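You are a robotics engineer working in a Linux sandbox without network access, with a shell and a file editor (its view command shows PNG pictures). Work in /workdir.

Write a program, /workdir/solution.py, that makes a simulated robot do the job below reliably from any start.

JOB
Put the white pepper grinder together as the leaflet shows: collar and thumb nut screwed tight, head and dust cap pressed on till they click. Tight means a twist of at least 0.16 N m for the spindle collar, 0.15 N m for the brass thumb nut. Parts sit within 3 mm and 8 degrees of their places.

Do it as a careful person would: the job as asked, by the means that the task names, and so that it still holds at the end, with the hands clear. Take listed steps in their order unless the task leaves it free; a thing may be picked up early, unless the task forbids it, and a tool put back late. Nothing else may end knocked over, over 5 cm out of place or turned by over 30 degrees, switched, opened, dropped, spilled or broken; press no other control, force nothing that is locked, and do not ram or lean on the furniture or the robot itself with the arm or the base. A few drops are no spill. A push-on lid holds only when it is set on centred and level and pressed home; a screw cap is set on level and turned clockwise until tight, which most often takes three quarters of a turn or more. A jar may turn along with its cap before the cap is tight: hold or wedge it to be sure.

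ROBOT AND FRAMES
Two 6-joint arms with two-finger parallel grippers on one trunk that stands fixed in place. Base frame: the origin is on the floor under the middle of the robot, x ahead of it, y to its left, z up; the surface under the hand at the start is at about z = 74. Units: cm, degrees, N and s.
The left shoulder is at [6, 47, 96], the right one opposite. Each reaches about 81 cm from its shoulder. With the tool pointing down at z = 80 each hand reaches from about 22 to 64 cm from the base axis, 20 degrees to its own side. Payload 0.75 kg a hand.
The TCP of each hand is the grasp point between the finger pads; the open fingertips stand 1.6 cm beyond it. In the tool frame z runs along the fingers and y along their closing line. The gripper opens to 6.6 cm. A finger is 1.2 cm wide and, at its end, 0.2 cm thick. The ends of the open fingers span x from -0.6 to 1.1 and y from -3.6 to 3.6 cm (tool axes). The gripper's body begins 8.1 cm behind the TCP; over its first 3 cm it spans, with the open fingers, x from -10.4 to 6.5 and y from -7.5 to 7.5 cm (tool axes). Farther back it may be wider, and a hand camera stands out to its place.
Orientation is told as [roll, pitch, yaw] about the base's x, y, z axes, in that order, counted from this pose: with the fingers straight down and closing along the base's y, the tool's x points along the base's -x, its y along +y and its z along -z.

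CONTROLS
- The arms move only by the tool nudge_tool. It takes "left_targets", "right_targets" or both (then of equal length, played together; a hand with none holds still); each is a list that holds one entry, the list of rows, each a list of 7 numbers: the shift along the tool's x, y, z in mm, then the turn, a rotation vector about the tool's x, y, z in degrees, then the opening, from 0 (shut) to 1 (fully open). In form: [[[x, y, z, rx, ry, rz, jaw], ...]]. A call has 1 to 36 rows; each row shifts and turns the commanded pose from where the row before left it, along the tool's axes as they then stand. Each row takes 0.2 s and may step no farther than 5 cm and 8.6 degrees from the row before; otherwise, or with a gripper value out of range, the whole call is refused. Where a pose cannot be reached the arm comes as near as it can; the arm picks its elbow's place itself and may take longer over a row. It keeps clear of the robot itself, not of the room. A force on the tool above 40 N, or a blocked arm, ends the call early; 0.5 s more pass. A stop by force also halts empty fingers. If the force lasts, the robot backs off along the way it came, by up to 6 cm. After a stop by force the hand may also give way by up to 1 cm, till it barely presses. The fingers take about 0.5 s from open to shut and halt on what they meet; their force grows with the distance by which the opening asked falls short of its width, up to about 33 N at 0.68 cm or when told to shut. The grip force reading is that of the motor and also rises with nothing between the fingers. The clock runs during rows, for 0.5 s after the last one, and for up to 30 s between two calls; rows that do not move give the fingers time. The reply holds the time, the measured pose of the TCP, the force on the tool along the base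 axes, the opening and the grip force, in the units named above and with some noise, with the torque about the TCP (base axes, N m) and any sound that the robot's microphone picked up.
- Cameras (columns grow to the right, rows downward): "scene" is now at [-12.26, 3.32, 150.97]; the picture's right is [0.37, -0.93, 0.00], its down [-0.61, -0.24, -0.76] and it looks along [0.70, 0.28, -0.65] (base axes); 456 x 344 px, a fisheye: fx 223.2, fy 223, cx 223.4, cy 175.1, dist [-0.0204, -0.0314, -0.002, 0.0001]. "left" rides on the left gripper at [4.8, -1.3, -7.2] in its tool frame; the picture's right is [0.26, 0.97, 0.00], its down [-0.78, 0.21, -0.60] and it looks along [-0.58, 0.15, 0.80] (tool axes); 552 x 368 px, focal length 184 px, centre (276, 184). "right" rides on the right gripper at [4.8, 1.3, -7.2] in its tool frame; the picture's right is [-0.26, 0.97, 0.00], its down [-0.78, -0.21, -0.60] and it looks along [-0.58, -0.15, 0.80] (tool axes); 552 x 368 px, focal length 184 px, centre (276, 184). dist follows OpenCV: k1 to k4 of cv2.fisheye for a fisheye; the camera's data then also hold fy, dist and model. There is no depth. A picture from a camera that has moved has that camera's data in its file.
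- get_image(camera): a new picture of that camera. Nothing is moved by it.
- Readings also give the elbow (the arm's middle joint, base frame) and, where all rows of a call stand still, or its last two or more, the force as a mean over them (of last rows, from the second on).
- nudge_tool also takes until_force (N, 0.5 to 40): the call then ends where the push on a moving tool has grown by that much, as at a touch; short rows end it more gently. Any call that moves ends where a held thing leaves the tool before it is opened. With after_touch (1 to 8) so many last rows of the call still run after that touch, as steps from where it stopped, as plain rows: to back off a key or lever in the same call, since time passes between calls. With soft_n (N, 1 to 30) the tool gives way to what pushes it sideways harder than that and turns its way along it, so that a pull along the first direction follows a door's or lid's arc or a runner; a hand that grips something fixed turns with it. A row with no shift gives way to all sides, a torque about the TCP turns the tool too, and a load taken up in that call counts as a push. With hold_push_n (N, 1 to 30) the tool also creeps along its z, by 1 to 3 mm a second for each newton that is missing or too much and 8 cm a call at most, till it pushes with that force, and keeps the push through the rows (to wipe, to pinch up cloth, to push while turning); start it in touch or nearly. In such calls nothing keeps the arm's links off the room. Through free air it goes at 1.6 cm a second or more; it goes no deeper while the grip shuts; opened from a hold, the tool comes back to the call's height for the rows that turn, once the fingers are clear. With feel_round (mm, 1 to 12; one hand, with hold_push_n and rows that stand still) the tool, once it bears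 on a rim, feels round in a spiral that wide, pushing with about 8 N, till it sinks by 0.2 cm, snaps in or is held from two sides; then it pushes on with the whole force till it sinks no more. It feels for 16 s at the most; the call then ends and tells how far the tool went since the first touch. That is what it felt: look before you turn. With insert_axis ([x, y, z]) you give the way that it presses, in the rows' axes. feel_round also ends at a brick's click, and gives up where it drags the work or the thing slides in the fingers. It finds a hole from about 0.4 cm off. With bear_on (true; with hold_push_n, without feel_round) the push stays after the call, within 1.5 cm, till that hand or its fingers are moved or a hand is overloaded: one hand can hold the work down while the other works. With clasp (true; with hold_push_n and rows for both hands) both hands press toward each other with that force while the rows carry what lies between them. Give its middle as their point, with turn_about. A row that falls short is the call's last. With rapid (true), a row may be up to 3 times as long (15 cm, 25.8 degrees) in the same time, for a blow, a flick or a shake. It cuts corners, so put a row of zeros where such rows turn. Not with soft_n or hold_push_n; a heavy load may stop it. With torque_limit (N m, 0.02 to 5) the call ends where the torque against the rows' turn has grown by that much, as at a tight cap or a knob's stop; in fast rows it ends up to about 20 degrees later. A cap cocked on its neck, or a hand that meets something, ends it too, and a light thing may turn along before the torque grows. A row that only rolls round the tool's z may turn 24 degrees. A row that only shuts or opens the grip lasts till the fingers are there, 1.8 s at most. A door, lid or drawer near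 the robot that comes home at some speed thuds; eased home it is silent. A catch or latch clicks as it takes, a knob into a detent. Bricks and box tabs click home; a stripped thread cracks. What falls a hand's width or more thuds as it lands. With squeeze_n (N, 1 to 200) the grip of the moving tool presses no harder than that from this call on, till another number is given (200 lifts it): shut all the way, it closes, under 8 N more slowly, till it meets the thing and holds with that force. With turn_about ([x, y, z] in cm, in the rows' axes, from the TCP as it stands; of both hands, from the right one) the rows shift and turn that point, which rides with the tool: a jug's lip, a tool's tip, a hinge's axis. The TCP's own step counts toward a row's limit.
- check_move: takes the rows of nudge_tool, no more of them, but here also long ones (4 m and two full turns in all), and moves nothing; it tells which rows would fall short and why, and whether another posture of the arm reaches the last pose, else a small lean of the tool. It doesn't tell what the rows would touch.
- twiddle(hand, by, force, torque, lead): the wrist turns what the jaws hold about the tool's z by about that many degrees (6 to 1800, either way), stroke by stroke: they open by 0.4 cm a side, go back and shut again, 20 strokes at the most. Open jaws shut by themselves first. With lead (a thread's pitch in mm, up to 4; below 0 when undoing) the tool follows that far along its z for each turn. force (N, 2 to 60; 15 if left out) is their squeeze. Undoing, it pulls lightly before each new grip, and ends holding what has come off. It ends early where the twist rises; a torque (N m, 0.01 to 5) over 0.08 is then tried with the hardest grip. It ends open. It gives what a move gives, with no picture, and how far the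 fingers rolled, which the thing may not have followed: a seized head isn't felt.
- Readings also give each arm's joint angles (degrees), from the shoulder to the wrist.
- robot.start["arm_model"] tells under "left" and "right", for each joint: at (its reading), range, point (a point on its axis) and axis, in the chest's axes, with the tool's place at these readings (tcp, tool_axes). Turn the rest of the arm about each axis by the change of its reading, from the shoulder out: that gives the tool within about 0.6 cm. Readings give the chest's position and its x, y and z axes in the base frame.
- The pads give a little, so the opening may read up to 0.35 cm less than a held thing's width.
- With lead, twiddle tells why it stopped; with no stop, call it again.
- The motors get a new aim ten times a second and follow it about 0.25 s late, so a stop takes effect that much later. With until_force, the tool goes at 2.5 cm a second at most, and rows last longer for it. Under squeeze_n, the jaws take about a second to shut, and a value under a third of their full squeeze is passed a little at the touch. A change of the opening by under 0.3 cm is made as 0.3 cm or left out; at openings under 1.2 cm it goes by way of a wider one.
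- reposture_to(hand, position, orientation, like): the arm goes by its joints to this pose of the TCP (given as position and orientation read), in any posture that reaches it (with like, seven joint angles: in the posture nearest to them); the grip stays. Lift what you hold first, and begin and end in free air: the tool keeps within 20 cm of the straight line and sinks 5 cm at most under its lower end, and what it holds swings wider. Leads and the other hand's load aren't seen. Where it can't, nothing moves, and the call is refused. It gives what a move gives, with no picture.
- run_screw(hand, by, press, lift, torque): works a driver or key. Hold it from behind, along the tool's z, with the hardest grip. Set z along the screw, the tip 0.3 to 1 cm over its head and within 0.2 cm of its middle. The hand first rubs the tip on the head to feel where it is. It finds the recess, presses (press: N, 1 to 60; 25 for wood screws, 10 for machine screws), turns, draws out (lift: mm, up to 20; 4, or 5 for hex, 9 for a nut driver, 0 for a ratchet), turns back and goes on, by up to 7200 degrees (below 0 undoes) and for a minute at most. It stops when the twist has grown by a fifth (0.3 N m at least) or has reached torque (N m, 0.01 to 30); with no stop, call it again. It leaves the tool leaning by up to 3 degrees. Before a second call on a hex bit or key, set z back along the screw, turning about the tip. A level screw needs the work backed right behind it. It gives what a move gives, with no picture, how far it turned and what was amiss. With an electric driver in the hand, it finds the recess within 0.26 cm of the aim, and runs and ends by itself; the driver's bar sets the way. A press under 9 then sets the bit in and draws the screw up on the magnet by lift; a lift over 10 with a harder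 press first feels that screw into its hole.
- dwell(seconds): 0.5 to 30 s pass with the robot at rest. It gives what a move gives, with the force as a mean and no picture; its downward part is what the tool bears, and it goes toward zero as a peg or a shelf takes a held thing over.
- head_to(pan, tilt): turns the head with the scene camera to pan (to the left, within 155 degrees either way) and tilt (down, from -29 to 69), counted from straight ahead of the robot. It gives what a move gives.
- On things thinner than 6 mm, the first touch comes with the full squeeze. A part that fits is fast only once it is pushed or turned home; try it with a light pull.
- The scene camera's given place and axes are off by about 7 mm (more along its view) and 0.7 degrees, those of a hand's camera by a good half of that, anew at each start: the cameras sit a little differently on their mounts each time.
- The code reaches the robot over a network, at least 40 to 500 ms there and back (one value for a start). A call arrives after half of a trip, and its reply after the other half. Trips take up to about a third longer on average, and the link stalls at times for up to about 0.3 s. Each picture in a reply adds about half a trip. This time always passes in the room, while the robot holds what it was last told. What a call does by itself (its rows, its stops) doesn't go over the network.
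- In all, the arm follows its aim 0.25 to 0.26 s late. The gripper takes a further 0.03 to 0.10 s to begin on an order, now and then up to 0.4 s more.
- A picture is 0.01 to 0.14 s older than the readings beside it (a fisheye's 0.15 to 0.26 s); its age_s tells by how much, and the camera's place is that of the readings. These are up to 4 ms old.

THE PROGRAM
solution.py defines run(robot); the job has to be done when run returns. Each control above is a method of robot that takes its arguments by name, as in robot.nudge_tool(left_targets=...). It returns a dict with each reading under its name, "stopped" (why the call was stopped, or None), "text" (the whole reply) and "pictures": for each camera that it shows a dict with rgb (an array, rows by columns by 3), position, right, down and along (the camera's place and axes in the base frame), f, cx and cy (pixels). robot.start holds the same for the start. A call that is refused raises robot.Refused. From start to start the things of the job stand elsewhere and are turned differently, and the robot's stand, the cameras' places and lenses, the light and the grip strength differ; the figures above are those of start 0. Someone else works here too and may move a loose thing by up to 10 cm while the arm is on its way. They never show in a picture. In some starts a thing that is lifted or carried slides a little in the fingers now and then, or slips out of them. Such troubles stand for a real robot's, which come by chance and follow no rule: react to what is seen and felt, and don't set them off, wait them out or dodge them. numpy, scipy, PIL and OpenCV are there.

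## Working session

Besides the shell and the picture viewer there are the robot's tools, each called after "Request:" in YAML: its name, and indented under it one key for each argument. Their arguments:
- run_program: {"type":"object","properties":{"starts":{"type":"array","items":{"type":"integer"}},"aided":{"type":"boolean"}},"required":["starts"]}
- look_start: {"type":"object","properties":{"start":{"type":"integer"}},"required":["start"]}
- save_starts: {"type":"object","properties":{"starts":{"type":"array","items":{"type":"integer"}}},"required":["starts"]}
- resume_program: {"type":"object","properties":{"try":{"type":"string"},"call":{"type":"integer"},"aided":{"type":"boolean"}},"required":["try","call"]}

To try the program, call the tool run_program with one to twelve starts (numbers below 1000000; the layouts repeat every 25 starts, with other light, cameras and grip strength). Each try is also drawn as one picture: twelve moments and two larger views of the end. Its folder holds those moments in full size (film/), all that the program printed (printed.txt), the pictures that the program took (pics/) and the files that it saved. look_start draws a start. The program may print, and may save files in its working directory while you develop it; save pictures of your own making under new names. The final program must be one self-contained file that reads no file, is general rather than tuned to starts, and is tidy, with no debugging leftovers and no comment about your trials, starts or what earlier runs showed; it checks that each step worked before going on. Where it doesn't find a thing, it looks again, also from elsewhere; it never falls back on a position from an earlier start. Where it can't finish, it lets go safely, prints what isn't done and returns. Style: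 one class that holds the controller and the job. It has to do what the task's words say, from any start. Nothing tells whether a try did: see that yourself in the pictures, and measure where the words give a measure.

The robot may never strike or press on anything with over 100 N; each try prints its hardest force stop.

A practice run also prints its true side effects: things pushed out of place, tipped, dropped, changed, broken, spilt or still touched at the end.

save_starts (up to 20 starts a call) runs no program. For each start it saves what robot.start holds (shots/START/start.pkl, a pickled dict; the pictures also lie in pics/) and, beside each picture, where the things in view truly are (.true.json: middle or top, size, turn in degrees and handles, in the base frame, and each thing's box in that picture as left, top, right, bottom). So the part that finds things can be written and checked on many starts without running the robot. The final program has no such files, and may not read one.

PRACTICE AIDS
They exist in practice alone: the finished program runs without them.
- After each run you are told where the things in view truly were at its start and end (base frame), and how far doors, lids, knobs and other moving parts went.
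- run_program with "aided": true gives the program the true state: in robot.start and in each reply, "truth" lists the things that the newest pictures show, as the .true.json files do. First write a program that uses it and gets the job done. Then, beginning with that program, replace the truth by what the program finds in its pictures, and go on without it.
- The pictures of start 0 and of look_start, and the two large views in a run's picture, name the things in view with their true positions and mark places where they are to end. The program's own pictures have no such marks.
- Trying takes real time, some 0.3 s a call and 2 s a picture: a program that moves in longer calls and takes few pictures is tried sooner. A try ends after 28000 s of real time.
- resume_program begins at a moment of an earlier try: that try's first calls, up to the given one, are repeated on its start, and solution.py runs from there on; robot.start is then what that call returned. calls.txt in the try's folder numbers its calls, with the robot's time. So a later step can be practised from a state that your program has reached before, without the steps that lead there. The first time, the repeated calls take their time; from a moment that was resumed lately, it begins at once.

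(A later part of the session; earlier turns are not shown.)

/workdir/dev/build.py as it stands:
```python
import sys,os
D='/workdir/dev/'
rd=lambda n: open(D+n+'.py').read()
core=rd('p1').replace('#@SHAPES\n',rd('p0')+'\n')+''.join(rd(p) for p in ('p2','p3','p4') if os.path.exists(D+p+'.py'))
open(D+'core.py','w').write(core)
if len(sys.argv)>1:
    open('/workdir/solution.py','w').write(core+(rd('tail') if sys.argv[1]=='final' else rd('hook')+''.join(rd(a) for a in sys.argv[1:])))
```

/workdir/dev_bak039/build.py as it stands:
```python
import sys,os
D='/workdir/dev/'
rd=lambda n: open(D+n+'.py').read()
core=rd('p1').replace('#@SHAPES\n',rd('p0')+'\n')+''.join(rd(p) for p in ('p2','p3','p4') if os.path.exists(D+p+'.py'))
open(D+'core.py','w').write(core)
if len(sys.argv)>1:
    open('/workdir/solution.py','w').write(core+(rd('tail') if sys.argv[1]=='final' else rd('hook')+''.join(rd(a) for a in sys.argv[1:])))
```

Request:
run_program:
  starts: [280,282,283,284,285,286,287,300,301,302,303,304]
  aided: true

```text
start 280: the program ran to its end; ended at 1403 s after 580 calls; force stops 0; side effects: none; picture: runs/042_start280/film.png
truly, at the start (base frame, cm): white pepper jar middle [48.8, 2.8, 78.8], turned 168.0 degrees; coil spring middle [52.2, 29.0, 74.9], turned 89.0 degrees; cone burr middle [60.2, 28.9, 75.2], turned 89.0 degrees; ring burr middle [60.1, 20.4, 75.5], turned 89.0 degrees; spindle collar middle [52.1, 20.5, 77.7], turned 89.0 degrees; grinder head middle [52.2, -23.0, 76.2], turned 103.0 degrees; brass thumb nut middle [57.9, -30.4, 75.1], turned 103.0 degrees; dust cap middle [60.4, -21.1, 75.9], turned 103.0 degrees; purple tray middle [56.9, -26.0, 74.7], turned -77.0 degrees
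truly, at the end (base frame, cm): white pepper jar middle [32.4, -0.4, 78.8], turned 150.0 degrees; spindle collar middle [32.4, -0.4, 85.7], turned 41.0 degrees; grinder head middle [32.4, -0.4, 86.1], turned 130.0 degrees; dust cap middle [32.4, -0.4, 88.5], turned 138.0 degrees; teal tray middle [56.1, 24.4, 74.7], turned -91.0 degrees; purple tray middle [57.0, -26.0, 74.7], turned -77.0 degrees; leaflet middle [80.2, -2.4, 87.3], turned -90.0 degrees
The grinder is assembled.
collar:0.29 head:snap20 nut:0.31 cap:snap17 grip 33.9

start 282: the program ran to its end; ended at 1258 s after 596 calls; force stops 0; side effects: none; picture: runs/042_start282/film.png
truly, at the start (base frame, cm): white pepper jar middle [55.7, 3.5, 78.8], turned 169.0 degrees; cone burr middle [61.4, 27.6, 75.2], turned 76.0 degrees; ring burr middle [59.3, 19.4, 75.5], turned 76.0 degrees; spindle collar middle [51.5, 21.3, 77.7], turned 76.0 degrees; grinder head middle [50.3, -22.7, 76.2], turned 91.0 degrees; brass thumb nut middle [54.4, -31.2, 75.1], turned 91.0 degrees; dust cap middle [58.8, -22.6, 75.9], turned 91.0 degrees; teal tray middle [56.4, 24.2, 74.7], turned -104.0 degrees; purple tray middle [54.3, -26.7, 74.7], turned -89.0 degrees
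truly, at the end (base frame, cm): white pepper jar middle [34.3, -0.3, 78.8], turned 150.0 degrees; spindle collar middle [34.3, -0.3, 85.7], turned 43.0 degrees; grinder head middle [34.3, -0.3, 86.1], turned 120.0 degrees; dust cap middle [34.3, -0.3, 88.5], turned 125.0 degrees; purple tray middle [54.3, -26.7, 74.7], turned -89.0 degrees; teal tray middle [56.4, 24.2, 74.7], turned -104.0 degrees; leaflet middle [81.3, -6.0, 87.3], turned -88.0 degrees
The grinder is assembled.
collar:0.39 head:snap16 nut:0.33 cap:snap13 grip 34.1

start 283: the program ran to its end; ended at 1240 s after 566 calls; force stops 0; side effects: none; picture: runs/042_start283/film.png
truly, at the start (base frame, cm): white pepper jar middle [57.3, -2.9, 78.8], turned -79.0 degrees; coil spring middle [52.7, 35.3, 74.9], turned 76.0 degrees; cone burr middle [60.5, 33.4, 75.2], turned 76.0 degrees; ring burr middle [58.5, 25.1, 75.5], turned 76.0 degrees; spindle collar middle [50.7, 27.1, 77.7], turned 76.0 degrees; grinder head middle [50.6, -17.0, 76.2], turned 93.0 degrees; brass thumb nut middle [55.0, -25.2, 75.1], turned 93.0 degrees; dust cap middle [59.1, -16.5, 75.9], turned 93.0 degrees; purple tray middle [54.8, -20.7, 74.7], turned -87.0 degrees; teal tray middle [55.5, 30.0, 74.7], turned -104.0 degrees
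truly, at the end (base frame, cm): white pepper jar middle [33.5, 1.0, 78.8], turned -59.0 degrees; spindle collar middle [33.5, 1.0, 85.7], turned 40.0 degrees; grinder head middle [33.5, 1.0, 86.1], turned 119.0 degrees; dust cap middle [33.5, 1.0, 88.5], turned 124.0 degrees; purple tray middle [54.8, -20.7, 74.7], turned -87.0 degrees; teal tray middle [55.5, 30.0, 74.7], turned -104.0 degrees; leaflet middle [81.7, 4.5, 87.3], turned -93.0 degrees
The grinder is assembled.
collar:0.28 head:snap23 nut:0.28 cap:snap7 grip 33.9

start 284: the program ran to its end; ended at 1432 s after 603 calls; force stops 0; side effects: none; picture: runs/042_start284/film.png
truly, at the start (base frame, cm): white pepper jar middle [57.1, -0.7, 78.8], turned -96.0 degrees; cone burr middle [62.0, 36.8, 75.2], turned 65.0 degrees; ring burr middle [58.3, 29.1, 75.5], turned 65.0 degrees; spindle collar middle [51.1, 32.6, 77.7], turned 65.0 degrees; grinder head middle [52.0, -12.9, 76.2], turned 92.0 degrees; brass thumb nut middle [56.4, -21.2, 75.1], turned 92.0 degrees; dust cap middle [60.5, -12.5, 75.9], turned 92.0 degrees; teal tray middle [56.4, 34.5, 74.7], turned -115.0 degrees; purple tray middle [56.2, -16.7, 74.7], turned -88.0 degrees
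truly, at the end (base frame, cm): white pepper jar middle [33.4, 0.3, 78.8], turned -81.0 degrees; spindle collar middle [33.4, 0.3, 85.7], turned 49.0 degrees; grinder head middle [33.4, 0.3, 86.1], turned 116.0 degrees; dust cap middle [33.4, 0.3, 88.5], turned 122.0 degrees; purple tray middle [56.2, -16.7, 74.7], turned -88.0 degrees; teal tray middle [56.4, 34.5, 74.7], turned -115.0 degrees; leaflet middle [81.9, 6.2, 87.3], turned -88.0 degrees
The grinder is assembled.
collar:0.47 head:snap20 nut:0.29 cap:snap18 grip 28.8

start 285: the program ran to its end; ended at 1208 s after 542 calls; force stops 0; side effects: none; picture: runs/042_start285/film.png
truly, at the start (base frame, cm): white pepper jar middle [61.0, 8.2, 78.8], turned 67.0 degrees; coil spring middle [52.7, 36.4, 74.9], turned 82.0 degrees; cone burr middle [60.6, 35.3, 75.2], turned 82.0 degrees; ring burr middle [59.4, 26.9, 75.5], turned 82.0 degrees; spindle collar middle [51.5, 28.0, 77.7], turned 82.0 degrees; grinder head middle [52.3, -9.6, 76.2], turned 73.0 degrees; brass thumb nut middle [53.7, -18.9, 75.1], turned 73.0 degrees; dust cap middle [60.5, -12.1, 75.9], turned 73.0 degrees; purple tray middle [55.0, -14.6, 74.7], turned -107.0 degrees; teal tray middle [56.0, 31.4, 74.7], turned -98.0 degrees
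truly, at the end (base frame, cm): white pepper jar middle [32.8, -0.5, 78.8], turned 40.0 degrees; spindle collar middle [32.8, -0.5, 85.7], turned 43.0 degrees; grinder head middle [32.8, -0.5, 86.1], turned 103.0 degrees; dust cap middle [32.8, -0.5, 88.5], turned 101.0 degrees; purple tray middle [55.0, -14.6, 74.7], turned -107.0 degrees; teal tray middle [56.0, 31.4, 74.7], turned -98.0 degrees; leaflet middle [81.3, 7.9, 87.3], turned -88.0 degrees
The grinder is assembled.
collar:0.28 head:snap19 nut:0.36 cap:snap14 grip 33.8

start 286: the program ran to its end; ended at 1350 s after 628 calls; force stops 0; side effects: none; picture: runs/042_start286/film.png
truly, at the start (base frame, cm): white pepper jar middle [58.5, 12.7, 78.8], turned 124.0 degrees; cone burr middle [62.4, 35.8, 75.2], turned 68.0 degrees; ring burr middle [59.3, 27.9, 75.5], turned 68.0 degrees; spindle collar middle [51.8, 30.9, 77.7], turned 68.0 degrees; grinder head middle [52.0, -13.4, 76.2], turned 96.0 degrees; brass thumb nut middle [56.9, -21.5, 75.1], turned 96.0 degrees; dust cap middle [60.5, -12.6, 75.9], turned 96.0 degrees; teal tray middle [57.0, 33.1, 74.7], turned -112.0 degrees; purple tray middle [56.4, -17.0, 74.7], turned -84.0 degrees
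truly, at the end (base frame, cm): white pepper jar middle [33.8, -0.4, 78.8], turned 90.0 degrees; spindle collar middle [33.8, -0.4, 85.7], turned 36.0 degrees; grinder head middle [33.8, -0.4, 86.1], turned 117.0 degrees; dust cap middle [33.8, -0.4, 88.6], turned 122.0 degrees; purple tray middle [56.4, -17.0, 74.7], turned -84.0 degrees; teal tray middle [57.0, 33.1, 74.7], turned -112.0 degrees; leaflet middle [82.3, 9.7, 87.3], turned -90.0 degrees
The grinder is assembled.
collar:0.60 head:snap20 nut:0.30 cap:snap15 grip 33.7

start 287: the program ran to its end; ended at 1172 s after 571 calls; force stops 0; side effects: none; picture: runs/042_start287/film.png
truly, at the start (base frame, cm): white pepper jar middle [62.0, 6.7, 78.8], turned 139.0 degrees; coil spring middle [51.8, 28.9, 74.9], turned 88.0 degrees; cone burr middle [59.8, 28.7, 75.2], turned 88.0 degrees; ring burr middle [59.5, 20.2, 75.5], turned 88.0 degrees; spindle collar middle [51.5, 20.4, 77.7], turned 88.0 degrees; grinder head middle [51.6, -23.2, 76.2], turned 91.0 degrees; brass thumb nut middle [55.8, -31.6, 75.1], turned 91.0 degrees; dust cap middle [60.1, -23.0, 75.9], turned 91.0 degrees; purple tray middle [55.7, -27.1, 74.7], turned -89.0 degrees
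truly, at the end (base frame, cm): white pepper jar middle [32.8, -0.5, 78.8], turned 116.0 degrees; spindle collar middle [32.8, -0.5, 85.7], turned 46.0 degrees; grinder head middle [32.8, -0.5, 86.1], turned 126.0 degrees; dust cap middle [32.8, -0.5, 88.5], turned 127.0 degrees; teal tray middle [55.7, 24.3, 74.7], turned -92.0 degrees; purple tray middle [55.7, -27.1, 74.7], turned -89.0 degrees; leaflet middle [81.3, -6.8, 87.3], turned -89.0 degrees
The grinder is assembled.
collar:0.40 head:snap22 nut:0.28 cap:snap18 grip 27.6

start 300: the program ran to its end; ended at 1340 s after 626 calls; force stops 0; side effects: none; picture: runs/042_start300/film.png
truly, at the start (base frame, cm): white pepper jar middle [47.6, -5.7, 78.8], turned 24.0 degrees; cone burr middle [61.8, 24.7, 75.2], turned 74.0 degrees; ring burr middle [59.4, 16.5, 75.5], turned 74.0 degrees; spindle collar middle [51.8, 18.7, 77.7], turned 74.0 degrees; grinder head middle [54.3, -23.6, 76.2], turned 105.0 degrees; brass thumb nut middle [60.3, -30.8, 75.1], turned 105.0 degrees; dust cap middle [62.5, -21.4, 75.9], turned 105.0 degrees; teal tray middle [56.7, 21.4, 74.7], turned -106.0 degrees; purple tray middle [59.2, -26.4, 74.7], turned -75.0 degrees
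truly, at the end (base frame, cm): white pepper jar middle [33.0, 0.4, 78.8], turned 36.0 degrees; spindle collar middle [33.0, 0.4, 85.7], turned 58.0 degrees; grinder head middle [33.0, 0.4, 86.1], turned 138.0 degrees; dust cap middle [33.0, 0.4, 88.5], turned 141.0 degrees; teal tray middle [56.7, 21.4, 74.7], turned -106.0 degrees; purple tray middle [59.2, -26.4, 74.7], turned -75.0 degrees
The grinder is assembled.
collar:0.29 head:snap18 nut:0.29 cap:snap11 grip 29.9

start 301: the program ran to its end; ended at 1245 s after 545 calls; force stops 0; side effects: none; picture: runs/042_start301/film.png
truly, at the start (base frame, cm): white pepper jar middle [52.8, 5.3, 78.8], turned -92.0 degrees; coil spring middle [52.2, 25.5, 74.9], turned 89.0 degrees; cone burr middle [60.2, 25.3, 75.2], turned 89.0 degrees; ring burr middle [60.0, 16.8, 75.5], turned 89.0 degrees; spindle collar middle [52.0, 17.0, 77.7], turned 89.0 degrees; grinder head middle [51.5, -21.2, 76.2], turned 89.0 degrees; dust cap middle [60.0, -21.4, 75.9], turned 89.0 degrees; teal tray middle [56.1, 20.9, 74.7], turned -91.0 degrees; purple tray middle [55.5, -25.3, 74.7], turned -91.0 degrees
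truly, at the end (base frame, cm): white pepper jar middle [32.9, -0.3, 78.8], turned -113.0 degrees; spindle collar middle [32.9, -0.3, 85.7], turned 59.0 degrees; grinder head middle [32.9, -0.3, 86.1], turned 117.0 degrees; dust cap middle [32.9, -0.3, 88.5], turned 125.0 degrees; teal tray middle [56.1, 20.9, 74.7], turned -91.0 degrees; purple tray middle [55.5, -25.3, 74.7], turned -91.0 degrees
The grinder is assembled.
collar:0.18 collar:0.28 head:snap16 nut:0.34 cap:snap14 grip 30.7

start 302: the program ran to its end; ended at 1035 s after 555 calls; force stops 1, the hardest at 40 N; side effects: none; picture: runs/042_start302/film.png
truly, at the start (base frame, cm): white pepper jar middle [53.7, 13.4, 78.8], turned 86.0 degrees; cone burr middle [63.2, 36.7, 75.2], turned 62.0 degrees; ring burr middle [59.3, 29.2, 75.5], turned 62.0 degrees; spindle collar middle [52.2, 32.9, 77.7], turned 62.0 degrees; grinder head middle [51.8, -10.0, 76.2], turned 81.0 degrees; brass thumb nut middle [54.4, -19.1, 75.1], turned 81.0 degrees; dust cap middle [60.2, -11.4, 75.9], turned 81.0 degrees; purple tray middle [55.1, -14.6, 74.7], turned -99.0 degrees; teal tray middle [57.6, 34.6, 74.7], turned -118.0 degrees
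truly, at the end (base frame, cm): white pepper jar middle [33.6, 1.0, 78.8], turned 62.0 degrees; cone burr middle [33.6, 1.0, 87.2], turned 10.0 degrees; ring burr middle [33.6, 1.1, 86.2], turned 22.0 degrees; spindle collar middle [33.6, 1.0, 85.7], turned 34.0 degrees; grinder head middle [33.5, 0.9, 86.9], turned 104.0 degrees; brass thumb nut middle [54.4, -19.1, 75.1], turned 81.0 degrees; dust cap middle [60.2, -11.4, 75.9], turned 81.0 degrees; purple tray middle [55.1, -14.6, 74.7], turned -99.0 degrees; teal tray middle [57.6, 34.6, 74.7], turned -118.0 degrees
the head cannot be taken off again
  at c414
the head cannot be taken off again
  at c446
the head cannot be taken off again
  at c478
the head cannot be taken off again
  at c510
the head cannot be taken off again
  at c542
Not done: head, nut, cap
collar:0.58 head:NOSNAP31 grip 29.8

start 303: the program ran to its end; ended at 1282 s after 579 calls; force stops 0; side effects: none; picture: runs/042_start303/film.png
truly, at the start (base frame, cm): white pepper jar middle [50.1, 9.2, 78.8], turned 85.0 degrees; coil spring middle [54.3, 38.5, 74.9], turned 72.0 degrees; cone burr middle [61.9, 36.1, 75.2], turned 72.0 degrees; ring burr middle [59.3, 28.0, 75.5], turned 72.0 degrees; spindle collar middle [51.7, 30.4, 77.7], turned 72.0 degrees; grinder head middle [50.5, -12.4, 76.2], turned 88.0 degrees; brass thumb nut middle [54.1, -21.0, 75.1], turned 88.0 degrees; dust cap middle [58.9, -12.7, 75.9], turned 88.0 degrees; purple tray middle [54.3, -16.5, 74.7], turned -92.0 degrees; teal tray middle [56.7, 33.0, 74.7], turned -108.0 degrees
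truly, at the end (base frame, cm): white pepper jar middle [33.5, -0.2, 78.8], turned 61.0 degrees; spindle collar middle [33.5, -0.2, 85.7], turned 43.0 degrees; grinder head middle [33.5, -0.2, 86.1], turned 108.0 degrees; dust cap middle [33.5, -0.2, 88.5], turned 61.0 degrees; purple tray middle [54.3, -16.5, 74.7], turned -92.0 degrees; teal tray middle [56.7, 33.0, 74.7], turned -108.0 degrees; leaflet middle [81.1, 8.7, 87.3], turned -90.0 degrees
The grinder is assembled.
collar:0.29 head:snap11 nut:0.28 cap:snap15 grip 34.1

start 304: the program ran to its end; ended at 1525 s after 595 calls; force stops 0; side effects: none; picture: runs/042_start304/film.png
truly, at the start (base frame, cm): white pepper jar middle [54.6, -4.8, 78.8], turned 180.0 degrees; cone burr middle [59.2, 23.9, 75.2], turned 92.0 degrees; ring burr middle [59.5, 15.4, 75.5], turned 92.0 degrees; spindle collar middle [51.5, 15.1, 77.7], turned 92.0 degrees; grinder head middle [50.0, -25.4, 76.2], turned 101.0 degrees; brass thumb nut middle [55.5, -33.1, 75.1], turned 101.0 degrees; dust cap middle [58.4, -23.9, 75.9], turned 101.0 degrees; teal tray middle [55.4, 19.2, 74.7], turned -88.0 degrees
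truly, at the end (base frame, cm): white pepper jar middle [32.5, 1.1, 78.8], turned -162.0 degrees; spindle collar middle [32.5, 1.1, 85.7], turned 52.0 degrees; grinder head middle [32.5, 1.1, 86.1], turned 138.0 degrees; dust cap middle [32.5, 1.1, 88.5], turned 137.0 degrees; teal tray middle [55.1, 18.7, 74.7], turned -87.0 degrees; purple tray middle [54.7, -28.6, 74.7], turned -79.0 degrees; leaflet middle [79.1, -14.2, 87.3], turned -91.0 degrees
The grinder is assembled.
collar:0.76 head:snap23 nut:0.29 cap:snap16 grip 33.7
```

```bash
cd /workdir && awk '/FIT ring/{f=1} f' runs/042_start302/trace.txt | grep -v " grip " | sed -n 12,100p | cut -c1-230
```

```text
c307 look left v92 ring 0.60/0/0.61 cone 0.55/1/0.47 collar 0.45/1/0.59
c308 look right v93 !cone 0.35/1/0.03 collar 0.44/1/0.25 ring 0.48/3/0.55 head 0.56/0/0.63 !spring 0.40/0/-0.17 jar 0.29/1/0.00
c313 look left v94 ring 0.59/0/0.63 cone 0.74/2/0.63 collar 0.55/2/0.68 jar 0.07/0/0.00
c314 look right v95 !cone 0.40/1/0.09 collar 0.43/1/0.23 ring 0.43/2/0.46 head 0.55/0/0.63 !spring 0.46/0/-0.13 jar 0.32/1/0.00
c319 look left v96 ring 0.58/0/0.58 cone 0.66/0/0.59 collar 0.55/0/0.66 jar 0.04/0/0.00
c320 look right v97 !cone 0.37/1/0.04 collar 0.42/1/0.24 ring 0.45/3/0.55 head 0.56/0/0.63 !spring 0.47/0/-0.14 jar 0.31/1/0.00
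c325 look left v98 ring 0.62/1/0.64 cone 0.79/0/0.66 collar 0.54/1/0.67 jar 0.10/0/0.00
c326 look right v99 !cone 0.38/1/0.07 collar 0.41/1/0.24 ring 0.43/2/0.48 head 0.55/0/0.63 !spring 0.52/0/-0.14 jar 0.30/1/0.00
c331 look left v100 ring 0.61/1/0.64 cone 0.76/0/0.66 collar 0.54/0/0.68 jar 0.07/0/0.00
c332 look right v101 !cone 0.35/2/0.07 collar 0.43/1/0.23 ring 0.44/2/0.50 head 0.55/0/0.62 !spring 0.50/0/-0.13 jar 0.33/1/0.00
c332 aligned ring [-0.25 -0.01 15.34] (array([-0.2,  0. , 15.1]), 1, 'jar', array([33.3,  1. , 74. ]), 0)
c333 lower ring to 14.14 [-0.01  0.08 14.14] [-1.0, 0.4, 4.5]
c334 lower ring to 10.99 [ 0.12 -0.04 11.33] [2.6, -3.0, 10.1]
c338 look left v102 cone 0.50/0/0.72 ring 0.70/2/0.73 collar 0.45/5/0.67
c339 look right v103 ring 0.50/4/0.45 cone 0.45/2/0.34 collar 0.40/0/0.22 head 0.56/0/0.63 jar 0.31/1/0.00
c339 sits ring True (11.15, 11.15) [ 0.07 -0.01 11.29] tilt 1 (array([ 0.1,  0. , 11.1]), 0, 'jar', array([33.3,  1. , 74. ]), 0)
c340 === DONE ring (array([ 0.1,  0. , 11.1]), 0, 'jar', array([33.3,  1. , 74. ]), 0)
c340 === FIT head
c342 look left v104 cone 0.55/0/0.35 ring 0.49/0/0.30 collar 0.43/1/0.56 jar 0.58/2/0.00
c345 look left v105 !cone 0.20/7/-0.06 ring 0.79/3/0.66 collar 0.51/2/0.34 jar 0.56/2/0.00
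c350 look right v106 head 0.55/2/0.62 nut 0.56/0/0.63 cap 0.73/1/0.82
c352 look right v107 head 0.59/2/0.60 nut 0.54/0/0.60 cap 0.68/1/0.68
c357 look right v108 head 0.44/2/0.60 nut 0.42/1/0.50 cap 0.69/0/0.65
c361 look right v109 head 0.45/1/0.57 nut 0.36/3/0.40 cap 0.66/1/0.56
c362 take right head True 4.88 29.2 [ 51.38 -10.69  74.42] (array([ 51.8, -10. ,  74.4]), 0)
c366 look left v110 cone 0.54/3/0.38 ring 0.56/4/0.71 collar 0.44/1/0.27 head 0.47/0/0.20 jar 0.59/1/0.00
c368 look right v111 head 0.53/0/0.67 cone 0.67/1/0.65 ring 0.57/1/0.58 collar 0.44/2/0.50 nut 0.69/0/0.67 cap 0.81/0/0.80
c369 look left v112 ring 0.69/2/0.70 cone 0.40/1/0.26 collar 0.53/1/0.36 head 0.58/2/0.49 jar 0.56/0/0.00
c371 look left v113 ring 0.67/1/0.66 cone 0.66/0/0.37 collar 0.52/1/0.43 head 0.49/1/0.73 jar 0.57/1/0.00
c372 look right v114 head 0.55/0/0.71 cone 0.35/1/0.35 ring 0.58/4/0.60 collar 0.38/4/0.69
c373 look left v115 cone 0.57/1/0.38 ring 0.65/1/0.65 collar 0.50/1/0.42 head 0.48/1/0.73 jar 0.52/1/0.00
c378 look right v116 head 0.56/0/0.72 ring 0.59/3/0.71 collar 0.40/1/0.67
c379 look left v117 ring 0.64/1/0.71 cone 0.59/1/0.44 collar 0.54/1/0.39 head 0.54/2/0.65 jar 0.59/1/0.00
c379 aligned head [ 0.05  0.05 15.51] (array([ 0. ,  0. , 15.4]), 1, 'jar', array([33.3,  1. , 74. ]), 0)
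c380 lower head to 14.14 [ 0.06 -0.09 14.1 ] [0.9, 0.8, 4.9]
c382 look right v118 cone 0.86/0/0.67 head 0.48/1/0.68 collar 0.45/3/0.63 jar 0.27/2/0.00
c383 look left v119 ring 0.75/2/0.75 head 0.52/2/0.51 collar 0.51/2/0.34 jar 0.53/1/0.00
c383 aligned head [-0.01 -0.07 11.35] (array([ 0. , -0.1, 11.1]), 1, 'jar', array([33.3,  1. , 74. ]), 0)
c384 lower head to 10.64 [ 0.04 -0.01 11.02] [-2.6, -2.7, 8.3]
c388 look right v120 cone 0.76/1/0.90 head 0.67/2/0.85 collar 0.44/2/0.68
c389 look left v121 head 0.71/3/0.51 collar 0.54/1/0.41 jar 0.59/0/0.00
c389 sits head True (10.28, 10.8) [ 0.02  0.02 11.04] tilt 3 (array([-0.1, -0.1, 10.8]), 4, 'jar', array([33.3,  0.9, 74. ]), 0)
c391 look right v122 cone 0.68/0/0.78 !ring 0.34/5/0.69 head 0.67/2/0.81 collar 0.46/1/0.55
c402 EVENT nudge_tool ['right_targets'] ['stopped in row 3 (right hand): the force on the tool passed its limit at 40 N (the readings are from after the stop); the commanded pose is now the measured one'] [-0.9, -0.4, -0.1] [-5.1,
c404 push head False [[-11.5, -20.3, -2.7], [13.6, 21.8, 0.8], [6.6, 10.6, -0.2], [6.0, 8.4, 7.9], [-10.8, -17.8, -2.8], [6.8, 13.0, 16.4], [0.6, 2.1, 14.0], [-8.9, -13.4, 13.2], [-1.0, -0.1, 20.5], [-6.5, -12.1, 19.2], [3.7, 6.4,
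c405 look left v123 head 0.69/1/0.51 collar 0.49/2/0.37 jar 0.55/1/0.00
c407 look left v124 collar 0.46/2/0.53 head 0.58/0/0.66 jar 0.39/1/0.00
c409 look left v125 collar 0.51/2/0.64 head 0.54/2/0.63 jar 0.46/4/0.00
c414 take right head False 3.28 0.0 [32.96  0.45 85.  ] (array([33.3,  0.7, 84.6]), 6)
c414 TROUBLE in fit ('head',)
c427 === FIT head
c429 look right v126 cone 0.75/0/0.55 head 0.67/1/0.65 collar 0.43/1/0.45 jar 0.51/1/0.00
c432 look right v127 head 0.48/2/0.36 collar 0.51/0/0.24 jar 0.37/1/0.00
c434 look left v128 cone 0.74/0/0.84 ring 0.45/2/0.65 head 0.65/9/0.82 collar 0.58/2/0.65 jar 0.01/0/0.00
c435 look right v129 head 0.47/2/0.38 collar 0.43/2/0.25 jar 0.32/1/0.00
c437 look left v130 cone 0.71/1/0.76 ring 0.40/3/0.61 head 0.68/1/0.79 collar 0.52/3/0.61
c438 look right v131 head 0.44/2/0.37 collar 0.44/1/0.20 jar 0.36/1/0.00
c438 sits head False (10.28, 10.8) [ 0.01  0.04 11.05] tilt 6 (array([-0.1, -0.2, 10.6]), 6, 'jar', array([33.4,  0.9, 74. ]), 0)
c439 look right v132 head 0.42/1/0.36 collar 0.45/1/0.26 jar 0.33/1/0.00
c441 look right v133 collar 0.36/10/0.30 !head 0.27/14/0.38 jar 0.28/1/0.00
c443 look right v134 collar 0.40/4/0.38 !head 0.33/13/0.46 jar 0.30/2/0.00
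c446 take left head False 6.58 0.1 [33.13  0.24 85.06] (array([33.3,  0.8, 84.6]), 6)
c446 TROUBLE in fit ('head',)
c459 === FIT head
c461 look right v135 cone 0.76/0/0.56 head 0.68/1/0.66 collar 0.46/0/0.44 jar 0.51/1/0.00
c464 look right v136 head 0.52/2/0.39 collar 0.48/1/0.29 jar 0.35/2/0.00
c466 look left v137 cone 0.79/0/0.76 ring 0.45/1/0.70 head 0.67/3/0.82 collar 0.59/1/0.66 jar 0.01/0/0.00
c467 look right v138 head 0.45/3/0.38 collar 0.47/1/0.24 jar 0.30/0/0.00
c469 look left v139 cone 0.77/0/0.76 ring 0.40/2/0.65 head 0.67/0/0.78 collar 0.55/2/0.62
c470 look right v140 head 0.50/3/0.41 collar 0.45/1/0.27 jar 0.36/0/0.00
c470 sits head False (10.28, 10.8) [ 0.01  0.04 11.11] tilt 6 (array([-0.1, -0.2, 10.6]), 7, 'jar', array([33.4,  1. , 74. ]), 0)
c471 look right v141 head 0.49/1/0.40 collar 0.49/1/0.23 jar 0.37/0/0.00
c473 look right v142 collar 0.35/3/0.32 !head 0.29/0/0.40 jar 0.29/3/0.00
c475 look right v143 collar 0.34/5/0.33 head 0.47/1/0.47 jar 0.26/4/0.00
c478 take left head False 6.58 0.1 [33.2   0.32 85.12] (array([33.3,  0.8, 84.6]), 7)
c478 TROUBLE in fit ('head',)
c491 === FIT head
c493 look right v144 cone 0.76/0/0.54 head 0.69/1/0.65 collar 0.45/0/0.43 jar 0.46/1/0.00
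c496 look right v145 head 0.45/1/0.37 collar 0.47/1/0.22 jar 0.43/0/0.00
c498 look left v146 cone 0.67/0/0.74 ring 0.56/1/0.72 head 0.68/1/0.82 collar 0.48/1/0.67
c499 look right v147 head 0.41/3/0.38 collar 0.41/1/0.18 jar 0.36/0/0.00
c501 look left v148 cone 0.74/1/0.77 ring 0.42/2/0.59 head 0.66/0/0.78 collar 0.46/2/0.63
c502 look right v149 head 0.45/1/0.39 collar 0.45/0/0.21 jar 0.36/1/0.00
c502 sits head False (10.28, 10.8) [ 0.01  0.04 11.13] tilt 7 (array([-0.1, -0.2, 10.6]), 7, 'jar', array([33.4,  1. , 74. ]), 0)
c503 look right v150 head 0.44/1/0.37 collar 0.43/1/0.20 jar 0.34/1/0.00
c505 look right v151 collar 0.38/10/0.28 !head 0.27/20/0.41 jar 0.26/1/0.00
c507 look right v152 collar 0.41/4/0.39 !head 0.32/16/0.44 jar 0.32/2/0.00
c510 take left head False 6.58 0.1 [33.21  0.28 85.14] (array([33.4,  0.8, 84.7]), 7)
c510 TROUBLE in fit ('head',)
```

```bash
cd /workdir; wc -l dev/p*.py dev/hook.py dev/build.py; cat dev/p0.py
```

```text
   79 dev/p0.py
  406 dev/p1.py
  449 dev/p2.py
  501 dev/p3.py
  351 dev/p4.py
  110 dev/hook.py
    7 dev/build.py
 1903 total
# Each part is a body of revolution: its outline (radius, height), the corners of the
# outline that show as rings, and the corners at which a side that shows begins.
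SHAPES = {
    "jar": dict(patch=(2.5, 5.5), outline=[(0, 0.42), (2.17, 0.42), (2.24, 7.7), (0, 7.7)], rings=[1, 2], sides=[1], grain=0.13),
    "collar": dict(patch=(2.5, 1.5), outline=[(0, 0), (2.5, 0), (2.51, 1.92), (2.0, 1.98), (2.03, 2.63), (1.12, 2.72), (1.16, 2.97),
                            (0.27, 3.0), (0.27, 6.7), (0, 6.7)], rings=[1, 2, 4, 6, 8], sides=[1, 3, 7]),
    "spring": dict(patch=(0.65, 0.5), outline=[(0.5, 0.02), (0.59, 0.02), (0.59, 0.95), (0.5, 0.95)], rings=[1, 2], sides=[1], grain=0.06,
                   coils=[(0.46, 0.05), (0.6, 0.28), (0.6, 0.5), (0.6, 0.72), (0.46, 0.92)]),
    "cone": dict(patch=(1.1, 1.0), outline=[(0.43, 0), (0.85, 0), (1.1, 0.75), (1.08, 1.6), (0.31, 1.6), (0.31, 0.5), (0.43, 0.5)], rings=[0, 1, 3, 4], sides=[1, 2]),
    "ring": dict(patch=(1.75, 1.1), outline=[(1.32, 0), (1.75, 0), (1.75, 2.2), (1.32, 2.2)], rings=[0, 1, 2, 3], sides=[1]),
    "head": dict(patch=(2.5, 1.9), outline=[(2.18, 0), (2.48, 0), (2.52, 2.52), (2.27, 2.6), (2.2, 3.55), (1.33, 3.58), (1.33, 3.2), (2.0, 3.2)],
                 rings=[0, 1, 2, 4, 5], sides=[1, 3]),
    "nut": dict(patch=(1.2, 0.8), outline=[(0.34, 0.03), (1.22, 0.03), (1.23, 1.13), (0.9, 1.52), (0, 1.52), (0, 1.1), (0.34, 1.1)], rings=[0, 1, 2, 3], sides=[1]),
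    "cap": dict(patch=(2.6, 1.8), outline=[(2.41, 0), (2.6, 0), (2.6, 3.02), (0, 3.02), (0, 2.85), (2.41, 2.85)], rings=[0, 1, 2, 5], sides=[1]),
}

# The finger on the tool's +y side, with y counted from its inner face.
FINGER_HULL = [(0.92, 0.0, 1.62), (-0.15, -0.03, 1.58), (0.92, 0.2, 1.65), (-0.15, 0.25, 1.6),
               (2.1, 0.53, -3.9), (2.15, 2.9, -3.9), (-2.2, 0.5, -4.0), (-2.2, 3.0, -4.0),
               (2.1, 0.8, -8.0), (2.1, 3.2, -8.0), (-3.0, 0.8, -8.0), (-3.0, 3.2, -8.0)]
FINGER_EDGES = [((0.9, 0.02, 1.55), (-0.067, 0.002, 1.482), 5),
                ((-0.067, 0.002, 1.482), (-2.066, 0.546, -4.0), 20),
                ((0.863, 0.154, 1.6), (1.611, 1.683, -2.0), 14)]

# Boxes that enclose the hand, in tool axes; the fingers' y counts from their inner face.
FINGER_BOXES = [((-0.6, 0, 0), (1.1, 0.9, 1.6)), ((-1.4, 0, -2), (1.8, 1.9, 0)), ((-3, 0, -8.1), (3.8, 3.2, -2))]
BODY_BOXES = [((-3.5, -7.5, -13), (3.8, 7.5, -8.1)), ((-10.4, -2.5, -14), (0, 2.5, -8.1)), ((0, -3.2, -11), (6.5, 3.2, -6.2)),
              ((-3.5, -3.5, -24), (3.5, 3.5, -13))]

# Width at the grip, least height of the fingertips over the part's lowest point, how far
# behind the tips the part's axis crosses the pads, and the height of its waist.
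GRIPS = {"jar": (5.0, 4.6, 1.2, 5.0), "collar": (5.0, 0.4, 0.6, 1.0), "spring": (1.3, 0.2, 0.4, 0.5),
         "cone": (2.2, 0.4, 0.6, 1.0), "ring": (3.5, 0.4, 0.6, 1.1), "head": (5.0, 0.5, 0.7, 1.3),
         "nut": (2.4, 0.25, 0.4, 0.6), "cap": (5.2, 0.6, 0.7, 1.5)}
LEANS = (20, 25, 30, 12, 38, 0, 46, -15, -30)
JAR_LEANS = (45, 52, 40, 60, 68, 76)
# Leans for a part that has to be turned over, and the tilts at which a part can lie.
TUMBLE_LEANS = (46, -38, 30, -20, 15, 0)
FLAT_ENDED = ("cone", "nut")
TILTS = {"jar": (), "collar": (90, 115), "spring": (90,), "cone": (73, 90, 180), "ring": (90,),
         "head": (90, 180), "nut": (90, 180), "cap": (90, 180)}

# Heights of a part's foot over the jar's: where it comes to rest by itself, and where it is home.
HEIGHTS = {"collar": (9.1, 8.28), "spring": (11.35, 11.35), "cone": (12.45, 12.45), "ring": (11.15, 11.15),
           "head": (10.8, 10.28), "nut": (14.58, 13.98), "cap": (13.1, 12.88)}
# Heights of the edges that a part's foot has to pass on its way down.
ENTRIES = {"collar": [9.75], "spring": [15.0], "cone": [15.0], "ring": [15.0],
           "head": [15.0, 10.95], "nut": [15.0], "cap": [15.55, 13.9]}
# Opening of the fingers that press a snap fit home from above.
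SNAP_FITS = {"head": 3.3, "cap": 2.6}
# Degrees of one stroke of the wrist, and of all strokes at the most.
THREADS = {"collar": (140, 1300), "nut": (290, 3400)}
SPINDLE_TOP = 15.0
CRUISE = 94.0
PAD_MIDDLE = 0.35
FINGERTIP = 1.6
WORK_SPOT = np.array([33.0, 0.0, TABLE])
# Height, lean and distance of a hand that looks for the stack, and of one that watches it.
LOOKOUT = (20, 20, 15)
WATCH = (12.5, 60, 10)
FREE_SPOTS = [(33, 19), (32, 24), (30, 15), (30, 29), (27, 21), (36, 15)]
ROBOT_FRONT = np.mgrid[17.5:18, -60:60:1.5, 76:85:2].reshape(3, -1).T
PLAN = np.moveaxis(np.mgrid[21:76:0.3, -60:60:0.3], 0, -1)

SEARCH_ORDER = ("head", "nut", "collar", "jar", "ring", "cone", "cap", "spring")
SEARCH_PLACES = [(55, 24), (54, 4), (60, 34), (40, 18), (30, 6), (66, 12), (27, 24), (42, 38), (62, 50), (26, 44)]
LEAST_SCORE = {"jar": 0.16, "spring": 0.22}
LEAST_AGREEMENT = 0.18
LEAST_CORNS = 0.18
LEAST_CLARITY = {"spring": 0.08}
LEAST_QUALITY = {"jar": 0.13, "collar": 0.25, "spring": 0.26}
# How far a part on the stack may seem off in height, and tilted.
SLACK = {"spring": (0.7, 18), "cone": (0.35, 8), "ring": (0.35, 6), "head": (0.3, 3.5)}
SLIDE = np.array([0.15, 0.02, 0.15, 0.7, 3.0, 0])
# Swing of the hand for each look at a part on the stack, and how much more may be amiss by then.
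SECOND_LOOKS = [(None, [0, 0, 0.1, 0, 0, 0]), (25, [0, 0, 0.4, 2, 2, 0]), (-25, [0.1, 0.1, 0.8, 3, 3, 0]), (0, [0.3, 0.3, 1.5, 8, 8, 0])]
FIRM_TWIST = 0.27
LEAST_TWIST = 0.17
PATIENCE = 3600
```

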